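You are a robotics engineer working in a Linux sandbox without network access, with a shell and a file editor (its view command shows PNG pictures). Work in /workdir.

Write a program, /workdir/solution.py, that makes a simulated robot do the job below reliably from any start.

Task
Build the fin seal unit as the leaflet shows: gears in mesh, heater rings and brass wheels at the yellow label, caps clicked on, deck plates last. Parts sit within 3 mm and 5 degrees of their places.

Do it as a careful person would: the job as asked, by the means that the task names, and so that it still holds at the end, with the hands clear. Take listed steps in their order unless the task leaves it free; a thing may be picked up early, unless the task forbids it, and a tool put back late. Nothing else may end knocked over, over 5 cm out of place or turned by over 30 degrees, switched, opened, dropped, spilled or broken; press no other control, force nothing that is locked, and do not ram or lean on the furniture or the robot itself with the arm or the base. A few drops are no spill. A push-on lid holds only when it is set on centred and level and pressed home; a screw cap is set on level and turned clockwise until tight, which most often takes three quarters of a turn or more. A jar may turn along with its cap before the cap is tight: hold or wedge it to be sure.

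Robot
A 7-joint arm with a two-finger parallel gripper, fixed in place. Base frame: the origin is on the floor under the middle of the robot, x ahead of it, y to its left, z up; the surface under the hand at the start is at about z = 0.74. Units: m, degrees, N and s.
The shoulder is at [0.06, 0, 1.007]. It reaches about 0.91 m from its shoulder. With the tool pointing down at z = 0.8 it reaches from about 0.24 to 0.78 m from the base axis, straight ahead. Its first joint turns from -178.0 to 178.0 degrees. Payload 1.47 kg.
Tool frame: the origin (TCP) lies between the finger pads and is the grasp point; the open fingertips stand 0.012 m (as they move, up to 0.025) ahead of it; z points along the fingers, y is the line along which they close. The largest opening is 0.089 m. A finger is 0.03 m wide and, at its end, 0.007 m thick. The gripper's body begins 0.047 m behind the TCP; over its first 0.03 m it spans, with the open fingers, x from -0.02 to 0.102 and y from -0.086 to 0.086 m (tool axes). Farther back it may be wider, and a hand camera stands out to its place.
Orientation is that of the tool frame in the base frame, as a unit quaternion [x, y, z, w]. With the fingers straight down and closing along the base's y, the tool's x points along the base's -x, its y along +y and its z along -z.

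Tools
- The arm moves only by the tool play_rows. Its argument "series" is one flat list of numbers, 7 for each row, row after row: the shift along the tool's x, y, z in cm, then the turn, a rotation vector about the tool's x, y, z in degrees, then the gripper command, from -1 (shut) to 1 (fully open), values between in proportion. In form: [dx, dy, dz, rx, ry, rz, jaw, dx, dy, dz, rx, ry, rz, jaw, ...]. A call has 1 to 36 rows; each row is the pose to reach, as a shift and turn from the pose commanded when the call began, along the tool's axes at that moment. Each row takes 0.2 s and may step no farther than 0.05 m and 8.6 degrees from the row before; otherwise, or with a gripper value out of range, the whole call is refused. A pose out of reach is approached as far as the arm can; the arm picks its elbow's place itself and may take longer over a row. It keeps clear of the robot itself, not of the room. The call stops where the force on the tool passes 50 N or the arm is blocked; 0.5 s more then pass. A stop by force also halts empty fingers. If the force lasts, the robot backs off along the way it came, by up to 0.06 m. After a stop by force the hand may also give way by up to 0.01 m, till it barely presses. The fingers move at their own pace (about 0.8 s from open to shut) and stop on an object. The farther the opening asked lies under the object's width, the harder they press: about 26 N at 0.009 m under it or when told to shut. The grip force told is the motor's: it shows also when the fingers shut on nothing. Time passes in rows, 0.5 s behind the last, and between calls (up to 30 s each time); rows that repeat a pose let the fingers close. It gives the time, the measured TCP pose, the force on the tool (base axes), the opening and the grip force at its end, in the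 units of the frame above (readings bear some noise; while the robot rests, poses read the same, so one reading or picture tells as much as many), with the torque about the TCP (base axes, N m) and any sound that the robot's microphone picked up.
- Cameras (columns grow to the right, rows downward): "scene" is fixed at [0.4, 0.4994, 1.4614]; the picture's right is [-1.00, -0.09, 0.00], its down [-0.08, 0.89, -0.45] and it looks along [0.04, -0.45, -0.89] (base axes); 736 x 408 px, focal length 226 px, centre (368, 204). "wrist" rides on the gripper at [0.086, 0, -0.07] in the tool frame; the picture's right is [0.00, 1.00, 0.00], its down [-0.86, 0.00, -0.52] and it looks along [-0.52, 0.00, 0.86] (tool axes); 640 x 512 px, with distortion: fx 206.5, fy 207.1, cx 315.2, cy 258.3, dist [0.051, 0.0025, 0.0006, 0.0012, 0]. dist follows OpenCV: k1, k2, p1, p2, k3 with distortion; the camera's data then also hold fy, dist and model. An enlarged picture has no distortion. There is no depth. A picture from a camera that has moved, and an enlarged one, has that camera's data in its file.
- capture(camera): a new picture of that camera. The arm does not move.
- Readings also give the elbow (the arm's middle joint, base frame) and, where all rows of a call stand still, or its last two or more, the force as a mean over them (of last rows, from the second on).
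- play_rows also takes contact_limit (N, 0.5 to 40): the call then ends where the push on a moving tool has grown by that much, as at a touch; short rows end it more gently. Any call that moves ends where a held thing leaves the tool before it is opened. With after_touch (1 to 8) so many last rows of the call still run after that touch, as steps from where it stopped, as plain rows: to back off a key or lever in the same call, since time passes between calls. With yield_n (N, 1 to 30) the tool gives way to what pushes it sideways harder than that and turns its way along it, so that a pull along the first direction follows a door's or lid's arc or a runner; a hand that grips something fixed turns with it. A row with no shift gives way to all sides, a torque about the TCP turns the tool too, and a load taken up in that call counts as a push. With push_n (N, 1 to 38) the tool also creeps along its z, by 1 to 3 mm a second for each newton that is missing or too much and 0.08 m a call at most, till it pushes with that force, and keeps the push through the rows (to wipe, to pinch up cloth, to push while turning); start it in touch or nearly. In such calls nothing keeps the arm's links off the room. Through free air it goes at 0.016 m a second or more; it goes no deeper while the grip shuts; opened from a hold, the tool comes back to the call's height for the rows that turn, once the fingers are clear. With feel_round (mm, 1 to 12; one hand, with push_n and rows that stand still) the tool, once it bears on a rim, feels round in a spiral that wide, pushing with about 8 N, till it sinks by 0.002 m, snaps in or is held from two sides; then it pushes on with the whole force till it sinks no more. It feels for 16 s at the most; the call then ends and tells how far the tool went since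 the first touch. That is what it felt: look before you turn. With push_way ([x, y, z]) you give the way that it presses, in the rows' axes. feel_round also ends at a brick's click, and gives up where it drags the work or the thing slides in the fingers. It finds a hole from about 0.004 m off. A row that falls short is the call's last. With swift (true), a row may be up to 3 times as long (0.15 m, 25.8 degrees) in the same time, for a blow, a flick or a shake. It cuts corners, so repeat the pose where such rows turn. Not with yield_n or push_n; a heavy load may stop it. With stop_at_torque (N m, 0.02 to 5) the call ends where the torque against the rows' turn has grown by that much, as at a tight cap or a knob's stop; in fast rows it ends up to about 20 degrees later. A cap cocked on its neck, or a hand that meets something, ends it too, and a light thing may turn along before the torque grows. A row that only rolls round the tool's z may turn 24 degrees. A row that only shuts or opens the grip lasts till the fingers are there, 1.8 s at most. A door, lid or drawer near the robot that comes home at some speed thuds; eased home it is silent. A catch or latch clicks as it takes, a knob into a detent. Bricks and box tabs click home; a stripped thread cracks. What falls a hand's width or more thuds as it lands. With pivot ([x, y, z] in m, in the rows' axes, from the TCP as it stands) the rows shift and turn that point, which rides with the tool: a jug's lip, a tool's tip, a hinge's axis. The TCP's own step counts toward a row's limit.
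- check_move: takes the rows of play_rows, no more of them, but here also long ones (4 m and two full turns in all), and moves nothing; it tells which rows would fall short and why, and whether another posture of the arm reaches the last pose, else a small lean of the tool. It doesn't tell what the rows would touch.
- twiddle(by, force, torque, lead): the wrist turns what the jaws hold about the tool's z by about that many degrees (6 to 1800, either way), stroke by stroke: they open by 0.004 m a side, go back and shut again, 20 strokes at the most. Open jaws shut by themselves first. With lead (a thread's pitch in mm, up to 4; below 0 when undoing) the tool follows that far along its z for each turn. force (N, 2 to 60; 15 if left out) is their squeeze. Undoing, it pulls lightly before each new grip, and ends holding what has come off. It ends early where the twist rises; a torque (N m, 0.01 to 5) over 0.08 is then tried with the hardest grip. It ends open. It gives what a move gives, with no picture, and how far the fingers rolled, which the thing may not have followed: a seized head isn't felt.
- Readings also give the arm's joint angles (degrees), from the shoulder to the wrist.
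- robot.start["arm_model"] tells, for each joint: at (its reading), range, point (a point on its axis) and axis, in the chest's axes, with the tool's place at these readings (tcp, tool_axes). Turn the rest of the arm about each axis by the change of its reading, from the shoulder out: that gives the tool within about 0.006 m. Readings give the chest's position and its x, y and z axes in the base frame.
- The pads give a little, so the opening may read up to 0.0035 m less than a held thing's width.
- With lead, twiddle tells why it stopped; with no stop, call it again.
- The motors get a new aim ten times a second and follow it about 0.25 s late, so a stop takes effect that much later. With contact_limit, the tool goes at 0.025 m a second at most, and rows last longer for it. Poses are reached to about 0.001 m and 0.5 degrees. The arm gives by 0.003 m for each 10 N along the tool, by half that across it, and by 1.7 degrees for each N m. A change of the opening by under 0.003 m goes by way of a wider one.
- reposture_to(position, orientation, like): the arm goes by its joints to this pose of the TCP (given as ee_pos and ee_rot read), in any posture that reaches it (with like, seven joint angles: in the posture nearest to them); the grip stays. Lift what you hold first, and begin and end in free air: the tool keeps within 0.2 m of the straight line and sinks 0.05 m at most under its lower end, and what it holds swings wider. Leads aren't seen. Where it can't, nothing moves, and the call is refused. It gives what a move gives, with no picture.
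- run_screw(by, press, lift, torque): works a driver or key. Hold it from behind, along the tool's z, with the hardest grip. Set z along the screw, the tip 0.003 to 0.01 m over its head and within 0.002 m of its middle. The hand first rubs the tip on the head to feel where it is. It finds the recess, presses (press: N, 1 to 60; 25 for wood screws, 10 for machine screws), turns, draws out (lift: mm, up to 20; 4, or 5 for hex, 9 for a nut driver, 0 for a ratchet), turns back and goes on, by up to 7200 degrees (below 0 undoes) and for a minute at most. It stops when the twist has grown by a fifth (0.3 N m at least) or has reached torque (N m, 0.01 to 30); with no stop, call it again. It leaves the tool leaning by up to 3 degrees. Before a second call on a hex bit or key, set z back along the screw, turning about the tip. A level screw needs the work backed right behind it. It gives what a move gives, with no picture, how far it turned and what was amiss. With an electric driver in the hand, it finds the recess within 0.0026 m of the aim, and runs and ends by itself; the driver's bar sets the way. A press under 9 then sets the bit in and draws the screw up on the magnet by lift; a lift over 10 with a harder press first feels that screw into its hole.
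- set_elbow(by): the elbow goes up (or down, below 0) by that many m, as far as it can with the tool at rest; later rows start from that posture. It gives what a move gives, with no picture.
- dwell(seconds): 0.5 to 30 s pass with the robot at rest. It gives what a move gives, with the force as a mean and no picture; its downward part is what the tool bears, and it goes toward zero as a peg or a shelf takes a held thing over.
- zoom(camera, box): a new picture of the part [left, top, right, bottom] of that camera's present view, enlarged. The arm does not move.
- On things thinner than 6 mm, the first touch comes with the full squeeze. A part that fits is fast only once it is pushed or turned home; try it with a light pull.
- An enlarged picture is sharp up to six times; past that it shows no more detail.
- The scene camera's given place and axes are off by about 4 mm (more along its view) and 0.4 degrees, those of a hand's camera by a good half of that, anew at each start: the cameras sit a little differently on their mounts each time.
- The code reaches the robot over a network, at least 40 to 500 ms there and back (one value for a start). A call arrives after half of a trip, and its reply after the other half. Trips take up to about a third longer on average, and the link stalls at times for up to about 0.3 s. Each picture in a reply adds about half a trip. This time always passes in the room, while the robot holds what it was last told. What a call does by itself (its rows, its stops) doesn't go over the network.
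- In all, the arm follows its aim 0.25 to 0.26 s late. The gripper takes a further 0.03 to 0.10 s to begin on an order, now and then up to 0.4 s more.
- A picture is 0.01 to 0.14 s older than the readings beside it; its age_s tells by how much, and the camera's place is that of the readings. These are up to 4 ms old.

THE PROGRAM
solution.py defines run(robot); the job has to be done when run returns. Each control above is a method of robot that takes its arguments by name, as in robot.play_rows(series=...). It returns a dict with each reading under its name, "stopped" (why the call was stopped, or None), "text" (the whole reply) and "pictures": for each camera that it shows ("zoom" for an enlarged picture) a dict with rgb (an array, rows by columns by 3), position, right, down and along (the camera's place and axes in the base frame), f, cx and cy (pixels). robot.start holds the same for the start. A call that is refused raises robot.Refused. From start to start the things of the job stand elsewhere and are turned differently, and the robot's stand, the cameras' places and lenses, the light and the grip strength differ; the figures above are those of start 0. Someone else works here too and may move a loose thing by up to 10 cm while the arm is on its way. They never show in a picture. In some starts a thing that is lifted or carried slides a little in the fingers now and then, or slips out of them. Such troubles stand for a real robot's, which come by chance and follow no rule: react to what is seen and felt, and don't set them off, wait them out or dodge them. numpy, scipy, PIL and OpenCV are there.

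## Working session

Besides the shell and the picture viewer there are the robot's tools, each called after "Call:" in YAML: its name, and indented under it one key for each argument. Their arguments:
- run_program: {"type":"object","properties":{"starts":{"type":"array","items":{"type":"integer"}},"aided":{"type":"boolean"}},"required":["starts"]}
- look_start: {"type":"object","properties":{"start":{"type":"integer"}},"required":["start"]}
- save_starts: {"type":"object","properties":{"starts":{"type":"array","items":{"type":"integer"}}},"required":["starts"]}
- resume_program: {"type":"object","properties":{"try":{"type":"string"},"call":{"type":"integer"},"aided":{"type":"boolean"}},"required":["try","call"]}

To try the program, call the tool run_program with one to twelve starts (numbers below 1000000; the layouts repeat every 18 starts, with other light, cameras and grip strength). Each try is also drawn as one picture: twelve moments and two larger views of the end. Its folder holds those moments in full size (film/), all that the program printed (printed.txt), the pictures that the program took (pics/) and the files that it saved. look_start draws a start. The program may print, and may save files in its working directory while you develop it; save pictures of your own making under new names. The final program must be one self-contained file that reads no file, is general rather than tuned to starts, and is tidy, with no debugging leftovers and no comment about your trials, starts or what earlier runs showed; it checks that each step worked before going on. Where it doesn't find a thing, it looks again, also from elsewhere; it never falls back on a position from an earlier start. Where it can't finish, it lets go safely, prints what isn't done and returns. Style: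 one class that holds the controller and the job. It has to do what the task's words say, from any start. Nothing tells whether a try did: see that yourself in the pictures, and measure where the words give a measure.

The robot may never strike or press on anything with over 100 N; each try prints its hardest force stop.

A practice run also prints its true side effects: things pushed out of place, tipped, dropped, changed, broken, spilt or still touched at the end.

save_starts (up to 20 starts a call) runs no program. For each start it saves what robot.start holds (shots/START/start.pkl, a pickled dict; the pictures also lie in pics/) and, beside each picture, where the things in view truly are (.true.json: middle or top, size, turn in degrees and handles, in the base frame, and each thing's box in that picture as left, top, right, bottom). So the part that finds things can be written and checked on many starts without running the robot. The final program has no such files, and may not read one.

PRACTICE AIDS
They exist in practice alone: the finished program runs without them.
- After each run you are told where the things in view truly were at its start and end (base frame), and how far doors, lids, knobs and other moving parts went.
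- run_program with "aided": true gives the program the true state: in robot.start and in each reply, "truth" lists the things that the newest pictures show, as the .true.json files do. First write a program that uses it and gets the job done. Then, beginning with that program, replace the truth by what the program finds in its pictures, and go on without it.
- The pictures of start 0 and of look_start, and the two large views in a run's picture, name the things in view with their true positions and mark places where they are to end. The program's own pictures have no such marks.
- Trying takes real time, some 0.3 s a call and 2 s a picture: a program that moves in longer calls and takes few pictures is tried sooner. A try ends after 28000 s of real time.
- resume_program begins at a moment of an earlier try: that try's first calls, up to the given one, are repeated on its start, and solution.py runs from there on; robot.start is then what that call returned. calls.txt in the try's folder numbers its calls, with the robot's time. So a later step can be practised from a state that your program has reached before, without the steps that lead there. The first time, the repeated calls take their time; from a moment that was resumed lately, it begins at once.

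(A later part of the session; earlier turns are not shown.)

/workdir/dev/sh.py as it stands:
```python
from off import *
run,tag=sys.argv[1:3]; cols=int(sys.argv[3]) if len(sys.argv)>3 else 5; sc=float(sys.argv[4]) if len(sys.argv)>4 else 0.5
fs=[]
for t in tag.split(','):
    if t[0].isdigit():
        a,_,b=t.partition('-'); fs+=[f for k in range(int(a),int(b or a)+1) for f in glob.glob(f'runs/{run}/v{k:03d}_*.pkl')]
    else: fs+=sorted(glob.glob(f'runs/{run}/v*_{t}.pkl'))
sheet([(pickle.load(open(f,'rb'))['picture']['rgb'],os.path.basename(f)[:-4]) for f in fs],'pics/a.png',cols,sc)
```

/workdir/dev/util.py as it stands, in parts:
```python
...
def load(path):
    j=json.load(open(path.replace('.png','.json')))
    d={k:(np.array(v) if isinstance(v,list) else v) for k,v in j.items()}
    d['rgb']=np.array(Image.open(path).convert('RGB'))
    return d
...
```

Call:
run_program:
  starts: [1058,1059,1060,1061,1062,1063,1064,1065]
  aided: true

```text
start 1058: the program ran to its end; ended at 1798 s after 934 calls; force stops 0; side effects: none; picture: runs/037_start1058/film.png
truly, at the start (base frame, m): fin seal base middle [0.591, -0.118, 0.783], turned -92.0 degrees; steel gear middle [0.394, 0.091, 0.749], turned -119.0 degrees; plain spacer middle [0.667, 0.197, 0.747], turned 116.0 degrees; green pulling wheel middle [0.444, -0.367, 0.746], turned -71.0 degrees; steel gear middle [0.41, 0.225, 0.749], turned -109.0 degrees; plain spacer middle [0.619, 0.053, 0.747], turned 39.0 degrees; green pulling wheel middle [0.526, -0.295, 0.746], turned -86.0 degrees; steel gear middle [0.513, 0.097, 0.749], turned -109.0 degrees; heater ring middle [0.428, -0.618, 0.747], turned 111.0 degrees; brass sealing wheel middle [0.413, -0.475, 0.746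], turned 53.0 degrees; steel gear middle [0.503, 0.194, 0.749], turned -115.0 degrees; heater ring middle [0.57, -0.452, 0.747], turned 58.0 degrees; brass sealing wheel middle [0.541, -0.369, 0.746], turned -83.0 degrees; nylon idler gear middle [0.669, 0.131, 0.749], turned -70.0 degrees; deck plate middle [0.379, -0.162, 0.75], turned -87.0 degrees; deck plate middle [0.467, -0.122, 0.75], turned -89.0 degrees
truly, at the end (base frame, m): fin seal base middle [0.591, -0.118, 0.783], turned -92.0 degrees; steel gear middle [0.565, -0.162, 0.766], turned -2.0 degrees; green pulling wheel middle [0.567, -0.072, 0.796], turned -75.0 degrees; steel gear middle [0.567, -0.072, 0.766], turned -110.0 degrees; green pulling wheel middle [0.617, -0.073, 0.796], turned -130.0 degrees; steel gear middle [0.614, -0.163, 0.766], turned -155.0 degrees; brass sealing wheel middle [0.614, -0.163, 0.796], turned 25.0 degrees; steel gear middle [0.617, -0.073, 0.766], turned -102.0 degrees; brass sealing wheel middle [0.565, -0.162, 0.796], turned -103.0 degrees; nylon idler gear middle [0.616, -0.118, 0.766], turned -91.0 degrees; deck plate middle [0.619, -0.118, 0.83], turned -92.0 degrees; deck plate middle [0.383, -0.146, 0.745], turned 96.0 degrees; shaft cap middle [0.564, -0.162, 0.81], turned 45.0 degrees; shaft cap middle [0.567, -0.072, 0.81], turned 150.0 degrees
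Attempt 1: the steel gear slipped out of the fingers.
Attempt 2: the steel gear is caught.
Attempt 1: the idler does not lie as it was seen.
Attempt 1: dropped on purpose.
Attempt 2: dropped on purpose.
Attempt 1: dropped on purpose.
Attempt 2: the deck plate is not between the fingers.
Attempt 3: the deck plate is not between the fingers.
Attempt 4: the deck plate is not between the fingers.
Attempt 5: the deck plate is not between the fingers.
Attempt 6: the deck plate is not between the fingers.
Attempt 7: the deck plate is not between the fingers.
Attempt 8: the deck plate is not between the fingers.
Attempt 9: the deck plate is not between the fingers.
Attempt 10: the deck plate is not between the fingers.
Not fitted: deck plate

start 1059: the program ran to its end; ended at 1948 s after 922 calls; force stops 0; side effects: none; picture: runs/037_start1059/film.png
truly, at the start (base frame, m): fin seal base middle [0.613, -0.035, 0.783], turned -94.0 degrees; steel gear middle [0.419, 0.159, 0.749], turned -6.0 degrees; plain spacer middle [0.786, 0.305, 0.747], turned 60.0 degrees; green pulling wheel middle [0.493, -0.338, 0.746], turned 162.0 degrees; steel gear middle [0.411, 0.312, 0.749], turned -6.0 degrees; plain spacer middle [0.369, 0.239, 0.747], turned 36.0 degrees; green pulling wheel middle [0.579, -0.244, 0.746], turned -22.0 degrees; steel gear middle [0.517, 0.152, 0.749], turned -81.0 degrees; heater ring middle [0.575, -0.39, 0.747], turned -34.0 degrees; brass sealing wheel middle [0.402, -0.351, 0.746], turned -93.0 degrees; steel gear middle [0.549, 0.263, 0.749], turned 4.0 degrees; heater ring middle [0.698, -0.48, 0.747], turned 119.0 degrees; brass sealing wheel middle [0.654, -0.396, 0.746], turned -68.0 degrees; nylon idler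 gear middle [0.768, 0.123, 0.749], turned 24.0 degrees; deck plate middle [0.385, -0.015, 0.75], turned -94.0 degrees; deck plate middle [0.473, -0.066, 0.75], turned -91.0 degrees
truly, at the end (base frame, m): fin seal base middle [0.613, -0.035, 0.783], turned -94.0 degrees; steel gear middle [0.585, -0.078, 0.766], turned -56.0 degrees; green pulling wheel middle [0.592, 0.012, 0.796], turned -126.0 degrees; steel gear middle [0.635, -0.082, 0.766], turned -15.0 degrees; green pulling wheel middle [0.642, 0.008, 0.796], turned 78.0 degrees; steel gear middle [0.642, 0.008, 0.766], turned -122.0 degrees; heater ring middle [0.585, -0.078, 0.783], turned 1.0 degrees; brass sealing wheel middle [0.635, -0.082, 0.796], turned 61.0 degrees; steel gear middle [0.592, 0.012, 0.766], turned 104.0 degrees; heater ring middle [0.635, -0.082, 0.783], turned -156.0 degrees; brass sealing wheel middle [0.585, -0.078, 0.796], turned -94.0 degrees; nylon idler gear middle [0.639, -0.037, 0.766], turned 18.0 degrees; deck plate middle [0.404, 0.026, 0.745], turned 86.0 degrees; deck plate middle [0.642, -0.037, 0.83], turned -94.0 degrees; shaft cap middle [0.592, 0.012, 0.81], turned 130.0 degrees; shaft cap middle [0.585, -0.078, 0.81], turned -122.0 degrees
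Attempt 1: the steel gear does not lie as it was seen.
Attempt 1: dropped on purpose.
Attempt 2: dropped on purpose.
Attempt 1: dropped on purpose.
Attempt 2: dropped on purpose.
Attempt 3: the deck plate is not between the fingers.
Attempt 4: the deck plate is not between the fingers.
Attempt 5: the deck plate is not between the fingers.
Attempt 6: the deck plate is not between the fingers.
Attempt 7: the deck plate is not between the fingers.
Attempt 8: the deck plate is not between the fingers.
Attempt 9: the deck plate is not between the fingers.
Attempt 10: the deck plate is not between the fingers.
Not fitted: deck plate

start 1060: the program ran to its end; ended at 1756 s after 947 calls; force stops 0; side effects: none; picture: runs/037_start1060/film.png
truly, at the start (base frame, m): fin seal base middle [0.613, -0.138, 0.783], turned -86.0 degrees; steel gear middle [0.43, 0.042, 0.749], turned -103.0 degrees; plain spacer middle [0.729, 0.016, 0.747], turned -116.0 degrees; green pulling wheel middle [0.46, -0.309, 0.746], turned -105.0 degrees; steel gear middle [0.435, 0.154, 0.749], turned -80.0 degrees; plain spacer middle [0.702, 0.108, 0.747], turned 80.0 degrees; green pulling wheel middle [0.552, -0.392, 0.746], turned -170.0 degrees; steel gear middle [0.547, 0.05, 0.749], turned -61.0 degrees; heater ring middle [0.487, -0.509, 0.747], turned -139.0 degrees; brass sealing wheel middle [0.429, -0.398, 0.746], turned -6.0 degrees; steel gear middle [0.602, 0.147, 0.749], turned 159.0 degrees; heater ring middle [0.68, -0.586, 0.747], turned 170.0 degrees; brass sealing wheel middle [0.59, -0.473, 0.746], turned -148.0 degrees; nylon idler gear middle [0.641, 0.046, 0.749], turned 80.0 degrees; deck plate middle [0.392, -0.143, 0.75], turned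 -92.0 degrees; deck plate middle [0.482, -0.138, 0.75], turned -89.0 degrees
truly, at the end (base frame, m): fin seal base middle [0.613, -0.138, 0.783], turned -86.0 degrees; steel gear middle [0.591, -0.185, 0.766], turned 112.0 degrees; green pulling wheel middle [0.635, -0.092, 0.796], turned -146.0 degrees; steel gear middle [0.641, -0.182, 0.766], turned 31.0 degrees; plain spacer middle [0.585, -0.095, 0.783], turned 56.0 degrees; green pulling wheel middle [0.585, -0.095, 0.796], turned -168.0 degrees; steel gear middle [0.635, -0.092, 0.766], turned -41.0 degrees; heater ring middle [0.591, -0.185, 0.783], turned -123.0 degrees; brass sealing wheel middle [0.641, -0.181, 0.796], turned -28.0 degrees; steel gear middle [0.585, -0.095, 0.766], turned -68.0 degrees; brass sealing wheel middle [0.591, -0.185, 0.796], turned -153.0 degrees; deck plate middle [0.641, -0.136, 0.83], turned -86.0 degrees; deck plate middle [0.426, -0.317, 0.745], turned 117.0 degrees; shaft cap middle [0.585, -0.095, 0.81], turned -108.0 degrees; shaft cap middle [0.591, -0.185, 0.81], turned -154.0 degrees
Attempt 1: the steel gear slipped out of the fingers.
Attempt 1: the brass wheel slipped out of the fingers.
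Attempt 1: dropped on purpose.
Attempt 2: dropped on purpose.
Attempt 1: dropped on purpose.
Attempt 2: dropped on purpose.
Attempt 3: the deck plate is not between the fingers.
Attempt 4: the deck plate is not between the fingers.
Attempt 5: the deck plate is not between the fingers.
Attempt 6: the deck plate is not between the fingers.
Attempt 7: the deck plate is not between the fingers.
Attempt 8: the deck plate is not between the fingers.
Attempt 9: the deck plate is not between the fingers.
Attempt 10: the deck plate is not between the fingers.
Not fitted: deck plate

start 1061: the program ran to its end; ended at 1661 s after 856 calls; force stops 0; side effects: none; picture: runs/037_start1061/film.png
truly, at the start (base frame, m): fin seal base middle [0.67, -0.164, 0.783], turned -94.0 degrees; steel gear middle [0.41, 0.114, 0.749], turned 147.0 degrees; plain spacer middle [0.647, 0.274, 0.747], turned -92.0 degrees; green pulling wheel middle [0.417, -0.253, 0.746], turned 90.0 degrees; steel gear middle [0.445, 0.244, 0.749], turned 6.0 degrees; plain spacer middle [0.375, 0.257, 0.747], turned 70.0 degrees; green pulling wheel middle [0.529, -0.284, 0.746], turned -23.0 degrees; steel gear middle [0.59, 0.057, 0.749], turned -103.0 degrees; heater ring middle [0.503, -0.514, 0.747], turned 20.0 degrees; brass sealing wheel middle [0.396, -0.41, 0.746], turned -29.0 degrees; steel gear middle [0.538, 0.198, 0.749], turned -120.0 degrees; heater ring middle [0.644, -0.544, 0.747], turned -155.0 degrees; brass sealing wheel middle [0.549, -0.385, 0.746], turned 46.0 degrees; nylon idler gear middle [0.71, 0.082, 0.749], turned -109.0 degrees; deck plate middle [0.379, -0.084, 0.75], turned -88.0 degrees; deck plate middle [0.508, -0.093, 0.75], turned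 -91.0 degrees
truly, at the end (base frame, m): fin seal base middle [0.67, -0.164, 0.783], turned -94.0 degrees; steel gear middle [0.643, -0.207, 0.766], turned -94.0 degrees; green pulling wheel middle [0.648, -0.117, 0.796], turned 75.0 degrees; steel gear middle [0.698, -0.121, 0.766], turned -67.0 degrees; green pulling wheel middle [0.698, -0.12, 0.796], turned -85.0 degrees; steel gear middle [0.693, -0.21, 0.766], turned -67.0 degrees; heater ring middle [0.642, -0.207, 0.783], turned 62.0 degrees; brass sealing wheel middle [0.692, -0.21, 0.796], turned -51.0 degrees; steel gear middle [0.649, -0.117, 0.766], turned 176.0 degrees; heater ring middle [0.692, -0.21, 0.783], turned -166.0 degrees; brass sealing wheel middle [0.643, -0.207, 0.796], turned 24.0 degrees; nylon idler gear middle [0.695, -0.165, 0.766], turned -116.0 degrees; deck plate middle [0.698, -0.165, 0.83], turned -94.0 degrees; deck plate middle [0.465, -0.126, 0.745], turned 86.0 degrees; shaft cap middle [0.648, -0.117, 0.81], turned 41.0 degrees; shaft cap middle [0.643, -0.207, 0.81], turned -142.0 degrees
Attempt 1: dropped on purpose.
Attempt 2: dropped on purpose.
Attempt 1: dropped on purpose.
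Attempt 2: the deck plate is not between the fingers.
Attempt 3: the deck plate is not between the fingers.
Attempt 4: the deck plate is not between the fingers.
Attempt 5: the deck plate is not between the fingers.
Attempt 6: the deck plate is not between the fingers.
Attempt 7: the deck plate is not between the fingers.
Attempt 8: the deck plate is not between the fingers.
Attempt 9: the deck plate is not between the fingers.
Attempt 10: the deck plate is not between the fingers.
Not fitted: deck plate

start 1062: the program ran to its end; ended at 1626 s after 766 calls; force stops 0; side effects: none; picture: runs/037_start1062/film.png
truly, at the start (base frame, m): fin seal base middle [0.611, 0.107, 0.783], turned 92.0 degrees; steel gear middle [0.435, 0.3, 0.749], turned -90.0 degrees; plain spacer middle [0.513, 0.64, 0.747], turned -48.0 degrees; green pulling wheel middle [0.509, -0.161, 0.746], turned 45.0 degrees; steel gear middle [0.36, 0.308, 0.749], turned 96.0 degrees; plain spacer middle [0.378, 0.385, 0.747], turned 127.0 degrees; green pulling wheel middle [0.484, -0.077, 0.746], turned 20.0 degrees; steel gear middle [0.552, 0.301, 0.749], turned 168.0 degrees; heater ring middle [0.531, -0.416, 0.747], turned 105.0 degrees; brass sealing wheel middle [0.401, -0.194, 0.746], turned 85.0 degrees; steel gear middle [0.537, 0.409, 0.749], turned -45.0 degrees; heater ring middle [0.601, -0.184, 0.747], turned 82.0 degrees; brass sealing wheel middle [0.603, -0.112, 0.746], turned 139.0 degrees; nylon idler gear middle [0.69, 0.287, 0.749], turned -78.0 degrees; deck plate middle [0.393, 0.115, 0.75], turned -81.0 degrees; deck plate middle [0.476, 0.1, 0.75], turned -90.0 degrees
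truly, at the end (base frame, m): fin seal base middle [0.611, 0.107, 0.783], turned 92.0 degrees; steel gear middle [0.585, 0.151, 0.766], turned -79.0 degrees; green pulling wheel middle [0.588, 0.061, 0.796], turned 139.0 degrees; green pulling wheel middle [0.637, 0.063, 0.796], turned 72.0 degrees; steel gear middle [0.588, 0.061, 0.766], turned 173.0 degrees; heater ring middle [0.585, 0.151, 0.783], turned -155.0 degrees; brass sealing wheel middle [0.635, 0.153, 0.796], turned 169.0 degrees; brass sealing wheel middle [0.584, 0.151, 0.796], turned -137.0 degrees; nylon idler gear middle [0.586, 0.106, 0.766], turned -89.0 degrees; deck plate middle [0.639, 0.107, 0.83], turned -88.0 degrees; deck plate middle [0.583, 0.106, 0.83], turned 92.0 degrees
Attempt 1: the steel gear does not lie as it was seen.
Attempt 1: dropped on purpose.
Attempt 2: dropped on purpose.
Attempt 1: dropped on purpose.
Attempt 2: dropped on purpose.
The fin seal unit is built.

start 1063: the program ran to its end; ended at 1615 s after 852 calls; force stops 0; side effects: none; picture: runs/037_start1063/film.png
truly, at the start (base frame, m): fin seal base middle [0.6, -0.05, 0.783], turned -90.0 degrees; steel gear middle [0.439, 0.155, 0.749], turned -126.0 degrees; plain spacer middle [0.558, 0.366, 0.747], turned 157.0 degrees; green pulling wheel middle [0.431, -0.213, 0.746], turned 178.0 degrees; steel gear middle [0.432, 0.255, 0.749], turned -91.0 degrees; plain spacer middle [0.708, 0.202, 0.747], turned -45.0 degrees; green pulling wheel middle [0.553, -0.255, 0.746], turned -165.0 degrees; steel gear middle [0.552, 0.135, 0.749], turned 80.0 degrees; heater ring middle [0.381, -0.454, 0.747], turned 171.0 degrees; brass sealing wheel middle [0.412, -0.317, 0.746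], turned -90.0 degrees; steel gear middle [0.535, 0.242, 0.749], turned -169.0 degrees; heater ring middle [0.448, -0.491, 0.747], turned -88.0 degrees; brass sealing wheel middle [0.567, -0.331, 0.746], turned -107.0 degrees; nylon idler gear middle [0.718, 0.096, 0.749], turned 115.0 degrees; deck plate middle [0.387, -0.05, 0.75], turned -88.0 degrees; deck plate middle [0.476, -0.05, 0.75], turned -90.0 degrees
truly, at the end (base frame, m): fin seal base middle [0.6, -0.05, 0.783], turned -90.0 degrees; steel gear middle [0.625, -0.096, 0.766], turned 170.0 degrees; green pulling wheel middle [0.625, -0.005, 0.796], turned -80.0 degrees; steel gear middle [0.625, -0.005, 0.766], turned -171.0 degrees; green pulling wheel middle [0.575, -0.005, 0.796], turned -96.0 degrees; steel gear middle [0.575, -0.095, 0.766], turned 16.0 degrees; brass sealing wheel middle [0.575, -0.095, 0.796], turned -105.0 degrees; steel gear middle [0.575, -0.005, 0.766], turned -54.0 degrees; brass sealing wheel middle [0.625, -0.095, 0.796], turned -158.0 degrees; nylon idler gear middle [0.625, -0.05, 0.766], turned 116.0 degrees; deck plate middle [0.387, -0.025, 0.745], turned 89.0 degrees; deck plate middle [0.628, -0.051, 0.83], turned -90.0 degrees; shaft cap middle [0.575, -0.095, 0.81], turned 47.0 degrees; shaft cap middle [0.575, -0.005, 0.81], turned 154.0 degrees
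Attempt 1: dropped on purpose.
Attempt 2: dropped on purpose.
Attempt 1: dropped on purpose.
Attempt 2: the deck plate is not between the fingers.
Attempt 3: the deck plate is not between the fingers.
Attempt 4: the deck plate is not between the fingers.
Attempt 5: the deck plate is not between the fingers.
Attempt 6: the deck plate is not between the fingers.
Attempt 7: the deck plate is not between the fingers.
Attempt 8: the deck plate is not between the fingers.
Attempt 9: the deck plate is not between the fingers.
Attempt 10: the deck plate is not between the fingers.
Not fitted: deck plate

start 1064: the program ran to its end; ended at 1083 s after 600 calls; force stops 0; side effects: none; picture: runs/037_start1064/film.png
truly, at the start (base frame, m): fin seal base middle [0.673, -0.122, 0.783], turned -99.0 degrees; steel gear middle [0.463, 0.053, 0.749], turned -109.0 degrees; plain spacer middle [0.413, 0.224, 0.747], turned -32.0 degrees; green pulling wheel middle [0.404, -0.341, 0.746], turned 179.0 degrees; steel gear middle [0.485, 0.196, 0.749], turned 28.0 degrees; plain spacer middle [0.438, 0.338, 0.747], turned 59.0 degrees; green pulling wheel middle [0.582, -0.314, 0.746], turned -16.0 degrees; steel gear middle [0.593, 0.07, 0.749], turned -51.0 degrees; heater ring middle [0.449, -0.496, 0.747], turned -88.0 degrees; brass sealing wheel middle [0.491, -0.34, 0.746], turned -89.0 degrees; steel gear middle [0.611, 0.23, 0.749], turned -44.0 degrees; heater ring middle [0.642, -0.476, 0.747], turned -78.0 degrees; brass sealing wheel middle [0.494, -0.418, 0.746], turned -129.0 degrees; nylon idler gear middle [0.685, 0.073, 0.749], turned 140.0 degrees; deck plate middle [0.448, -0.159, 0.75], turned -91.0 degrees; deck plate middle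 [0.532, -0.131, 0.75], turned -93.0 degrees
truly, at the end (base frame, m): fin seal base middle [0.673, -0.122, 0.783], turned -99.0 degrees; steel gear middle [0.642, -0.162, 0.766], turned 9.0 degrees; green pulling wheel middle [0.655, -0.073, 0.796], turned -109.0 degrees; steel gear middle [0.655, -0.073, 0.766], turned -44.0 degrees; green pulling wheel middle [0.704, -0.081, 0.796], turned -67.0 degrees; steel gear middle [0.691, -0.17, 0.766], turned -108.0 degrees; heater ring middle [0.641, -0.162, 0.783], turned -51.0 degrees; brass sealing wheel middle [0.642, -0.162, 0.796], turned -116.0 degrees; steel gear middle [0.705, -0.081, 0.766], turned -36.0 degrees; brass sealing wheel middle [0.691, -0.17, 0.796], turned -171.0 degrees; nylon idler gear middle [0.698, -0.125, 0.766], turned 126.0 degrees; deck plate middle [0.646, -0.117, 0.83], turned 81.0 degrees; deck plate middle [0.701, -0.126, 0.83], turned -99.0 degrees; shaft cap middle [0.705, -0.081, 0.81], turned -156.0 degrees
Attempt 1: dropped on purpose.
Attempt 2: dropped on purpose.
Attempt 1: dropped on purpose.
Attempt 2: dropped on purpose.
The fin seal unit is built.

start 1065: the program ran to its end; ended at 1992 s after 988 calls; force stops 0; side effects: none; picture: runs/037_start1065/film.png
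truly, at the start (base frame, m): fin seal base middle [0.589, 0.306, 0.783], turned 125.0 degrees; steel gear middle [0.303, 0.313, 0.749], turned 68.0 degrees; green pulling wheel middle [0.615, 0.001, 0.746], turned 40.0 degrees; steel gear middle [0.2, 0.474, 0.749], turned 109.0 degrees; plain spacer middle [0.461, 0.407, 0.747], turned 61.0 degrees; green pulling wheel middle [0.648, 0.107, 0.746], turned -43.0 degrees; steel gear middle [0.373, 0.381, 0.749], turned -34.0 degrees; heater ring middle [0.731, -0.215, 0.747], turned -112.0 degrees; brass sealing wheel middle [0.681, -0.064, 0.746], turned 71.0 degrees; steel gear middle [0.306, 0.511, 0.749], turned 27.0 degrees; heater ring middle [0.789, -0.071, 0.747], turned -50.0 degrees; brass sealing wheel middle [0.708, 0.036, 0.746], turned 101.0 degrees; nylon idler gear middle [0.42, 0.45, 0.749], turned 26.0 degrees; deck plate middle [0.442, 0.093, 0.75], turned -45.0 degrees; deck plate middle [0.496, 0.147, 0.75], turned -41.0 degrees; shaft cap middle [0.531, 0.53, 0.747], turned -48.0 degrees
truly, at the end (base frame, m): fin seal base middle [0.589, 0.306, 0.783], turned 125.0 degrees; steel gear middle [0.584, 0.357, 0.766], turned 89.0 degrees; green pulling wheel middle [0.595, 0.255, 0.796], turned -3.0 degrees; steel gear middle [0.595, 0.255, 0.766], turned 25.0 degrees; green pulling wheel middle [0.635, 0.283, 0.796], turned -37.0 degrees; steel gear middle [0.543, 0.328, 0.766], turned -82.0 degrees; brass sealing wheel middle [0.584, 0.357, 0.796], turned 60.0 degrees; brass sealing wheel middle [0.543, 0.328, 0.796], turned -158.0 degrees; nylon idler gear middle [0.569, 0.291, 0.766], turned 57.0 degrees; deck plate middle [0.567, 0.29, 0.83], turned 125.0 degrees; deck plate middle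 [0.373, 0.181, 0.745], turned 125.0 degrees; shaft cap middle [0.584, 0.357, 0.81], turned 160.0 degrees; shaft cap middle [0.635, 0.283, 0.81], turned -88.0 degrees
Attempt 1: dropped on purpose.
Attempt 2: the deck plate is not between the fingers.
Attempt 3: the deck plate is not between the fingers.
Attempt 4: the deck plate is not between the fingers.
Attempt 5: the deck plate is not between the fingers.
Attempt 6: the deck plate is not between the fingers.
Attempt 7: the deck plate is not between the fingers.
Attempt 8: dropped on purpose.
Attempt 1: the deck plate is not between the fingers.
Attempt 2: the deck plate is not between the fingers.
Attempt 3: the deck plate is not between the fingers.
Attempt 4: the deck plate is not between the fingers.
Attempt 5: the deck plate is not between the fingers.
Attempt 6: the deck plate is not between the fingers.
Attempt 7: the deck plate is not between the fingers.
Attempt 8: the deck plate is not between the fingers.
Attempt 9: the deck plate is not between the fingers.
Attempt 10: the deck plate is not between the fingers.
Not fitted: deck plate
```

```bash
cd /workdir; grep -h DROP runs/037*/log.txt | cut -c1-120; tac runs/037_start1061/log.txt | sed '/DROP/q' | tac | grep -v -e "grasp way" -e seated | head -44 | cut -c1-200
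```

```text
[860s p147] DROP deck plate False [  45.84 -125.05  140.  ] None
[913s p154] DROP deck plate False [ 44.   -96.51 140.  ] thud
[1074s p172] DROP deck plate True [  1.3  -51.44 140.  ] None
[909s p119] DROP deck plate False [  -4.05 -137.62  140.  ] None
[962s p126] DROP deck plate False [ 28.33 -52.5  140.  ] thud
[1084s p142] DROP deck plate True [  0.44 -58.87 140.  ] None
[1193s p155] DROP deck plate True [-36.99 -59.01 140.  ] None
[732s p117] DROP deck plate False [  5.91 -96.93 140.  ] None
[851s p130] DROP deck plate True [ 71.06  20.77 140.  ] None
[1063s p158] DROP deck plate False [ -2.64 -81.23 140.  ] None
[1184s p175] DROP deck plate False [ 93.22 -70.19 140.  ] None
[599s p101] DROP deck plate False [ -49.43 -204.09  140.  ] thud
[648s p108] DROP deck plate False [-29.3  -91.15 140.  ] thud
[986s p150] DROP deck plate True [ -6.38 -55.03 140.  ] None
[874s p110] DROP deck plate False [ -0.38  75.08 140.  ] None
[1014s p127] DROP deck plate False [-161.26   72.36  140.  ] thud
[1157s p145] DROP deck plate True [  7.99 -11.66 140.  ] None
[1499s p195] DROP deck plate False [ 58.63  85.48 140.  ] None
[651s p99] DROP deck plate False [  0.37 -28.58 140.  ] None
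[754s p112] DROP deck plate True [  1.19  46.91 140.  ] None
[929s p138] DROP deck plate True [  0.23 -46.91 140.  ] None
[667s p101] DROP deck plate False [ 19.34 -52.7  140.  ] thud
[774s p114] DROP deck plate False [-169.28 -110.25  140.  ] None
[848s p126] DROP deck plate False [ 29.56 -97.9  140.  ] None
[952s p139] DROP deck plate True [ 30.71 -55.13 140.  ] None
[646s p103] DROP deck plate True [ -0.24  46.91 140.  ] None
[1120s p176] DROP deck plate False [-81.73 208.55 140.  ] thud
[986s p150] DROP deck plate True [ -6.38 -55.03 140.  ] None
[986s p150] TROUBLE dropped on purpose
[986s p150] == Slot(name='deck plate', xy=(0.0, -0.028059999999999998), z=0.08, turn=180) 1
[998s p154] lying deck plate 0.95404506 1.097 0.544 [ 550.68 -131.3   757.7 ] lean 16.752 True sunk 0.0
[1020s p159] lying deck plate 0.96216017 1.076 0.637 [ 549.59 -131.22  757.85] lean 22.696 True sunk 0.0
[1020s p159] pinch 238 1.055 room 3.5 width 0.012 turn -79.791 x,y up [-18.39 -22.7 ] miss, gap [0.23 0.  ]
[1044s p159] at stray [-0.45  0.34 -0.17] [-28.5, 20.0, 7.3, 127.5, 56.4, 28.2, 20.3]
[1046s p160] gripped 0.0 22.0 [0.5, 0.0, -0.4] [0.02, 0.01, 0.0] [-0.23  0.35 -0.15]
[1046s p160] TROUBLE the deck plate is not between the fingers
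[1046s p160] == Slot(name='deck plate', xy=(0.0, -0.028059999999999998), z=0.08, turn=180) 2
[1061s p164] lying deck plate 0.9622351 1.074 0.639 [ 549.63 -131.32  757.92] lean 22.81 True sunk 0.0
[1083s p169] lying deck plate 0.9618508 1.078 0.631 [ 549.69 -131.32  758.15] lean 22.661 True sunk 0.0
[1083s p169] pinch 238 1.078 room 3.5 width 0.012 turn 100.163 x,y up [18.4  22.66] miss, gap [0.19 0.  ]
[1109s p169] at stray [ 0.5   0.77 -0.69] [-40.1, 20.8, 19.6, 128.4, 50.1, 24.8, -155.9]
[1110s p170] gripped 0.0 20.5 [-0.1, 0.4, 0.6] [-0.02, 0.01, 0.01] [ 0.58  1.04 -0.54]
[1110s p170] TROUBLE the deck plate is not between the fingers
[1110s p170] == Slot(name='deck plate', xy=(0.0, -0.028059999999999998), z=0.08, turn=180) 3
[1125s p174] lying deck plate 0.96238685 1.075 0.632 [ 549.66 -131.42  758.06] lean 22.375 True sunk 0.0
[1148s p179] lying deck plate 0.96286374 1.076 0.64 [ 549.53 -131.23  757.8 ] lean 22.75 True sunk 0.0
[1148s p179] pinch 238 -4.397 room 3.5 width 0.012 turn 104.006 x,y up [53.   22.75] miss, gap [0.11 0.  ]
[1170s p179] at stray [ 0.39  0.62 -1.35] [-53.5, 46.3, 15.3, 97.1, 46.9, 75.1, -165.9]
[1171s p180] gripped 0.0 22.1 [-0.4, 0.6, -0.4] [-0.01, 0.02, -0.01] [ 0.53  0.54 -0.96]
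[1171s p180] TROUBLE the deck plate is not between the fingers
[1171s p180] == Slot(name='deck plate', xy=(0.0, -0.028059999999999998), z=0.08, turn=180) 4
[1186s p184] lying deck plate 0.9622277 1.077 0.639 [ 549.68 -131.29  758.08] lean 22.798 True sunk 0.0
[1209s p189] lying deck plate 0.96248055 1.075 0.638 [ 549.61 -131.35  757.86] lean 22.659 True sunk 0.0
[1209s p189] nudge 86.058 room 3.0 [ -24.77 -134.03   28.59] 360.0 0.089 [  0. -50.   0.]
[1232s p189] at stray [ 1.63 -0.45 -0.  ] [-18.9, 23.1, 3.8, 123.1, -3.0, 33.8, 81.0]
[1249s p195] lying deck plate 0.9618726 1.075 0.614 [ 505.84 -129.51  758.37] lean 22.149 True sunk 0.0
[1249s p195] pinch 218 1.125 room 3.5 width 0.012 turn 103.192 x,y up [18.47 22.15] miss, gap [0.21 0.  ]
[1268s p195] at stray [ 0.3  -0.35 -0.75] [-31.7, 14.8, 8.5, 134.7, 57.5, 29.1, -164.9]
[1269s p196] gripped 0.0 21.7 [0.2, 0.4, -0.3] [0.0, 0.0, 0.0] [ 0.33 -0.44 -0.54]
[1269s p196] TROUBLE the deck plate is not between the fingers
[1269s p196] == Slot(name='deck plate', xy=(0.0, -0.028059999999999998), z=0.08, turn=180) 5
[1284s p200] lying deck plate 0.96177167 1.07 0.624 [ 505.8  -129.48  757.98] lean 22.382 True sunk 0.0
[1306s p205] lying deck plate 0.9618973 1.072 0.622 [ 505.59 -129.68  757.95] lean 22.218 True sunk 0.0
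[1306s p205] pinch 218 1.131 room 3.5 width 0.012 turn -76.768 x,y up [-18.46 -22.22] miss, gap [0.17 0.  ]
[1330s p205] at stray [-0.28 -0.25  0.45] [-30.8, 14.6, 7.3, 134.9, 58.0, 29.5, 14.8]
[1331s p206] gripped 0.0 21.1 [0.5, 0.2, 0.0] [-0.01, 0.02, 0.02] [-0.41 -0.17  0.68]
[1331s p206] TROUBLE the deck plate is not between the fingers
[1331s p206] == Slot(name='deck plate', xy=(0.0, -0.028059999999999998), z=0.08, turn=180) 6
[1346s p210] lying deck plate 0.9619224 1.073 0.622 [ 505.68 -129.43  758.39] lean 22.387 True sunk 0.0
[1368s p215] lying deck plate 0.962538 1.076 0.619 [ 505.6  -129.67  758.14] lean 22.72 True sunk 0.0
[1368s p215] pinch 216 -4.397 room 3.5 width 0.012 turn 107.361 x,y up [53.02 22.72] miss, gap [0.1 0. ]
```

```bash
cd /workdir; python3 dev/sh.py 037_start1061 156-160,192-195 3 0.8; python3 - <<'E'
import pickle,glob
d=pickle.load(open(glob.glob('/workdir/runs/037_start1061/v159_*')[0],'rb'))
print([t for t in (d['truth'] if isinstance(d['truth'],list) else sum(d['truth'].values(),[])) if 'deck' in str(t)])
E
```

```text
[{'name': 'deck plate', 'centre': [0.698, -0.165, 0.83], 'size': [0.236, 0.05, 0.02], 'yaw': -94.0, 'tilt': 0, 'foot_top_z': [0.82, 0.84]}, {'name': 'deck plate', 'centre': [0.555, -0.131, 0.745], 'size': [0.236, 0.05, 0.02], 'yaw': 84.0, 'tilt': 158, 'foot_top_z': [0.726, 0.763]}]
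```

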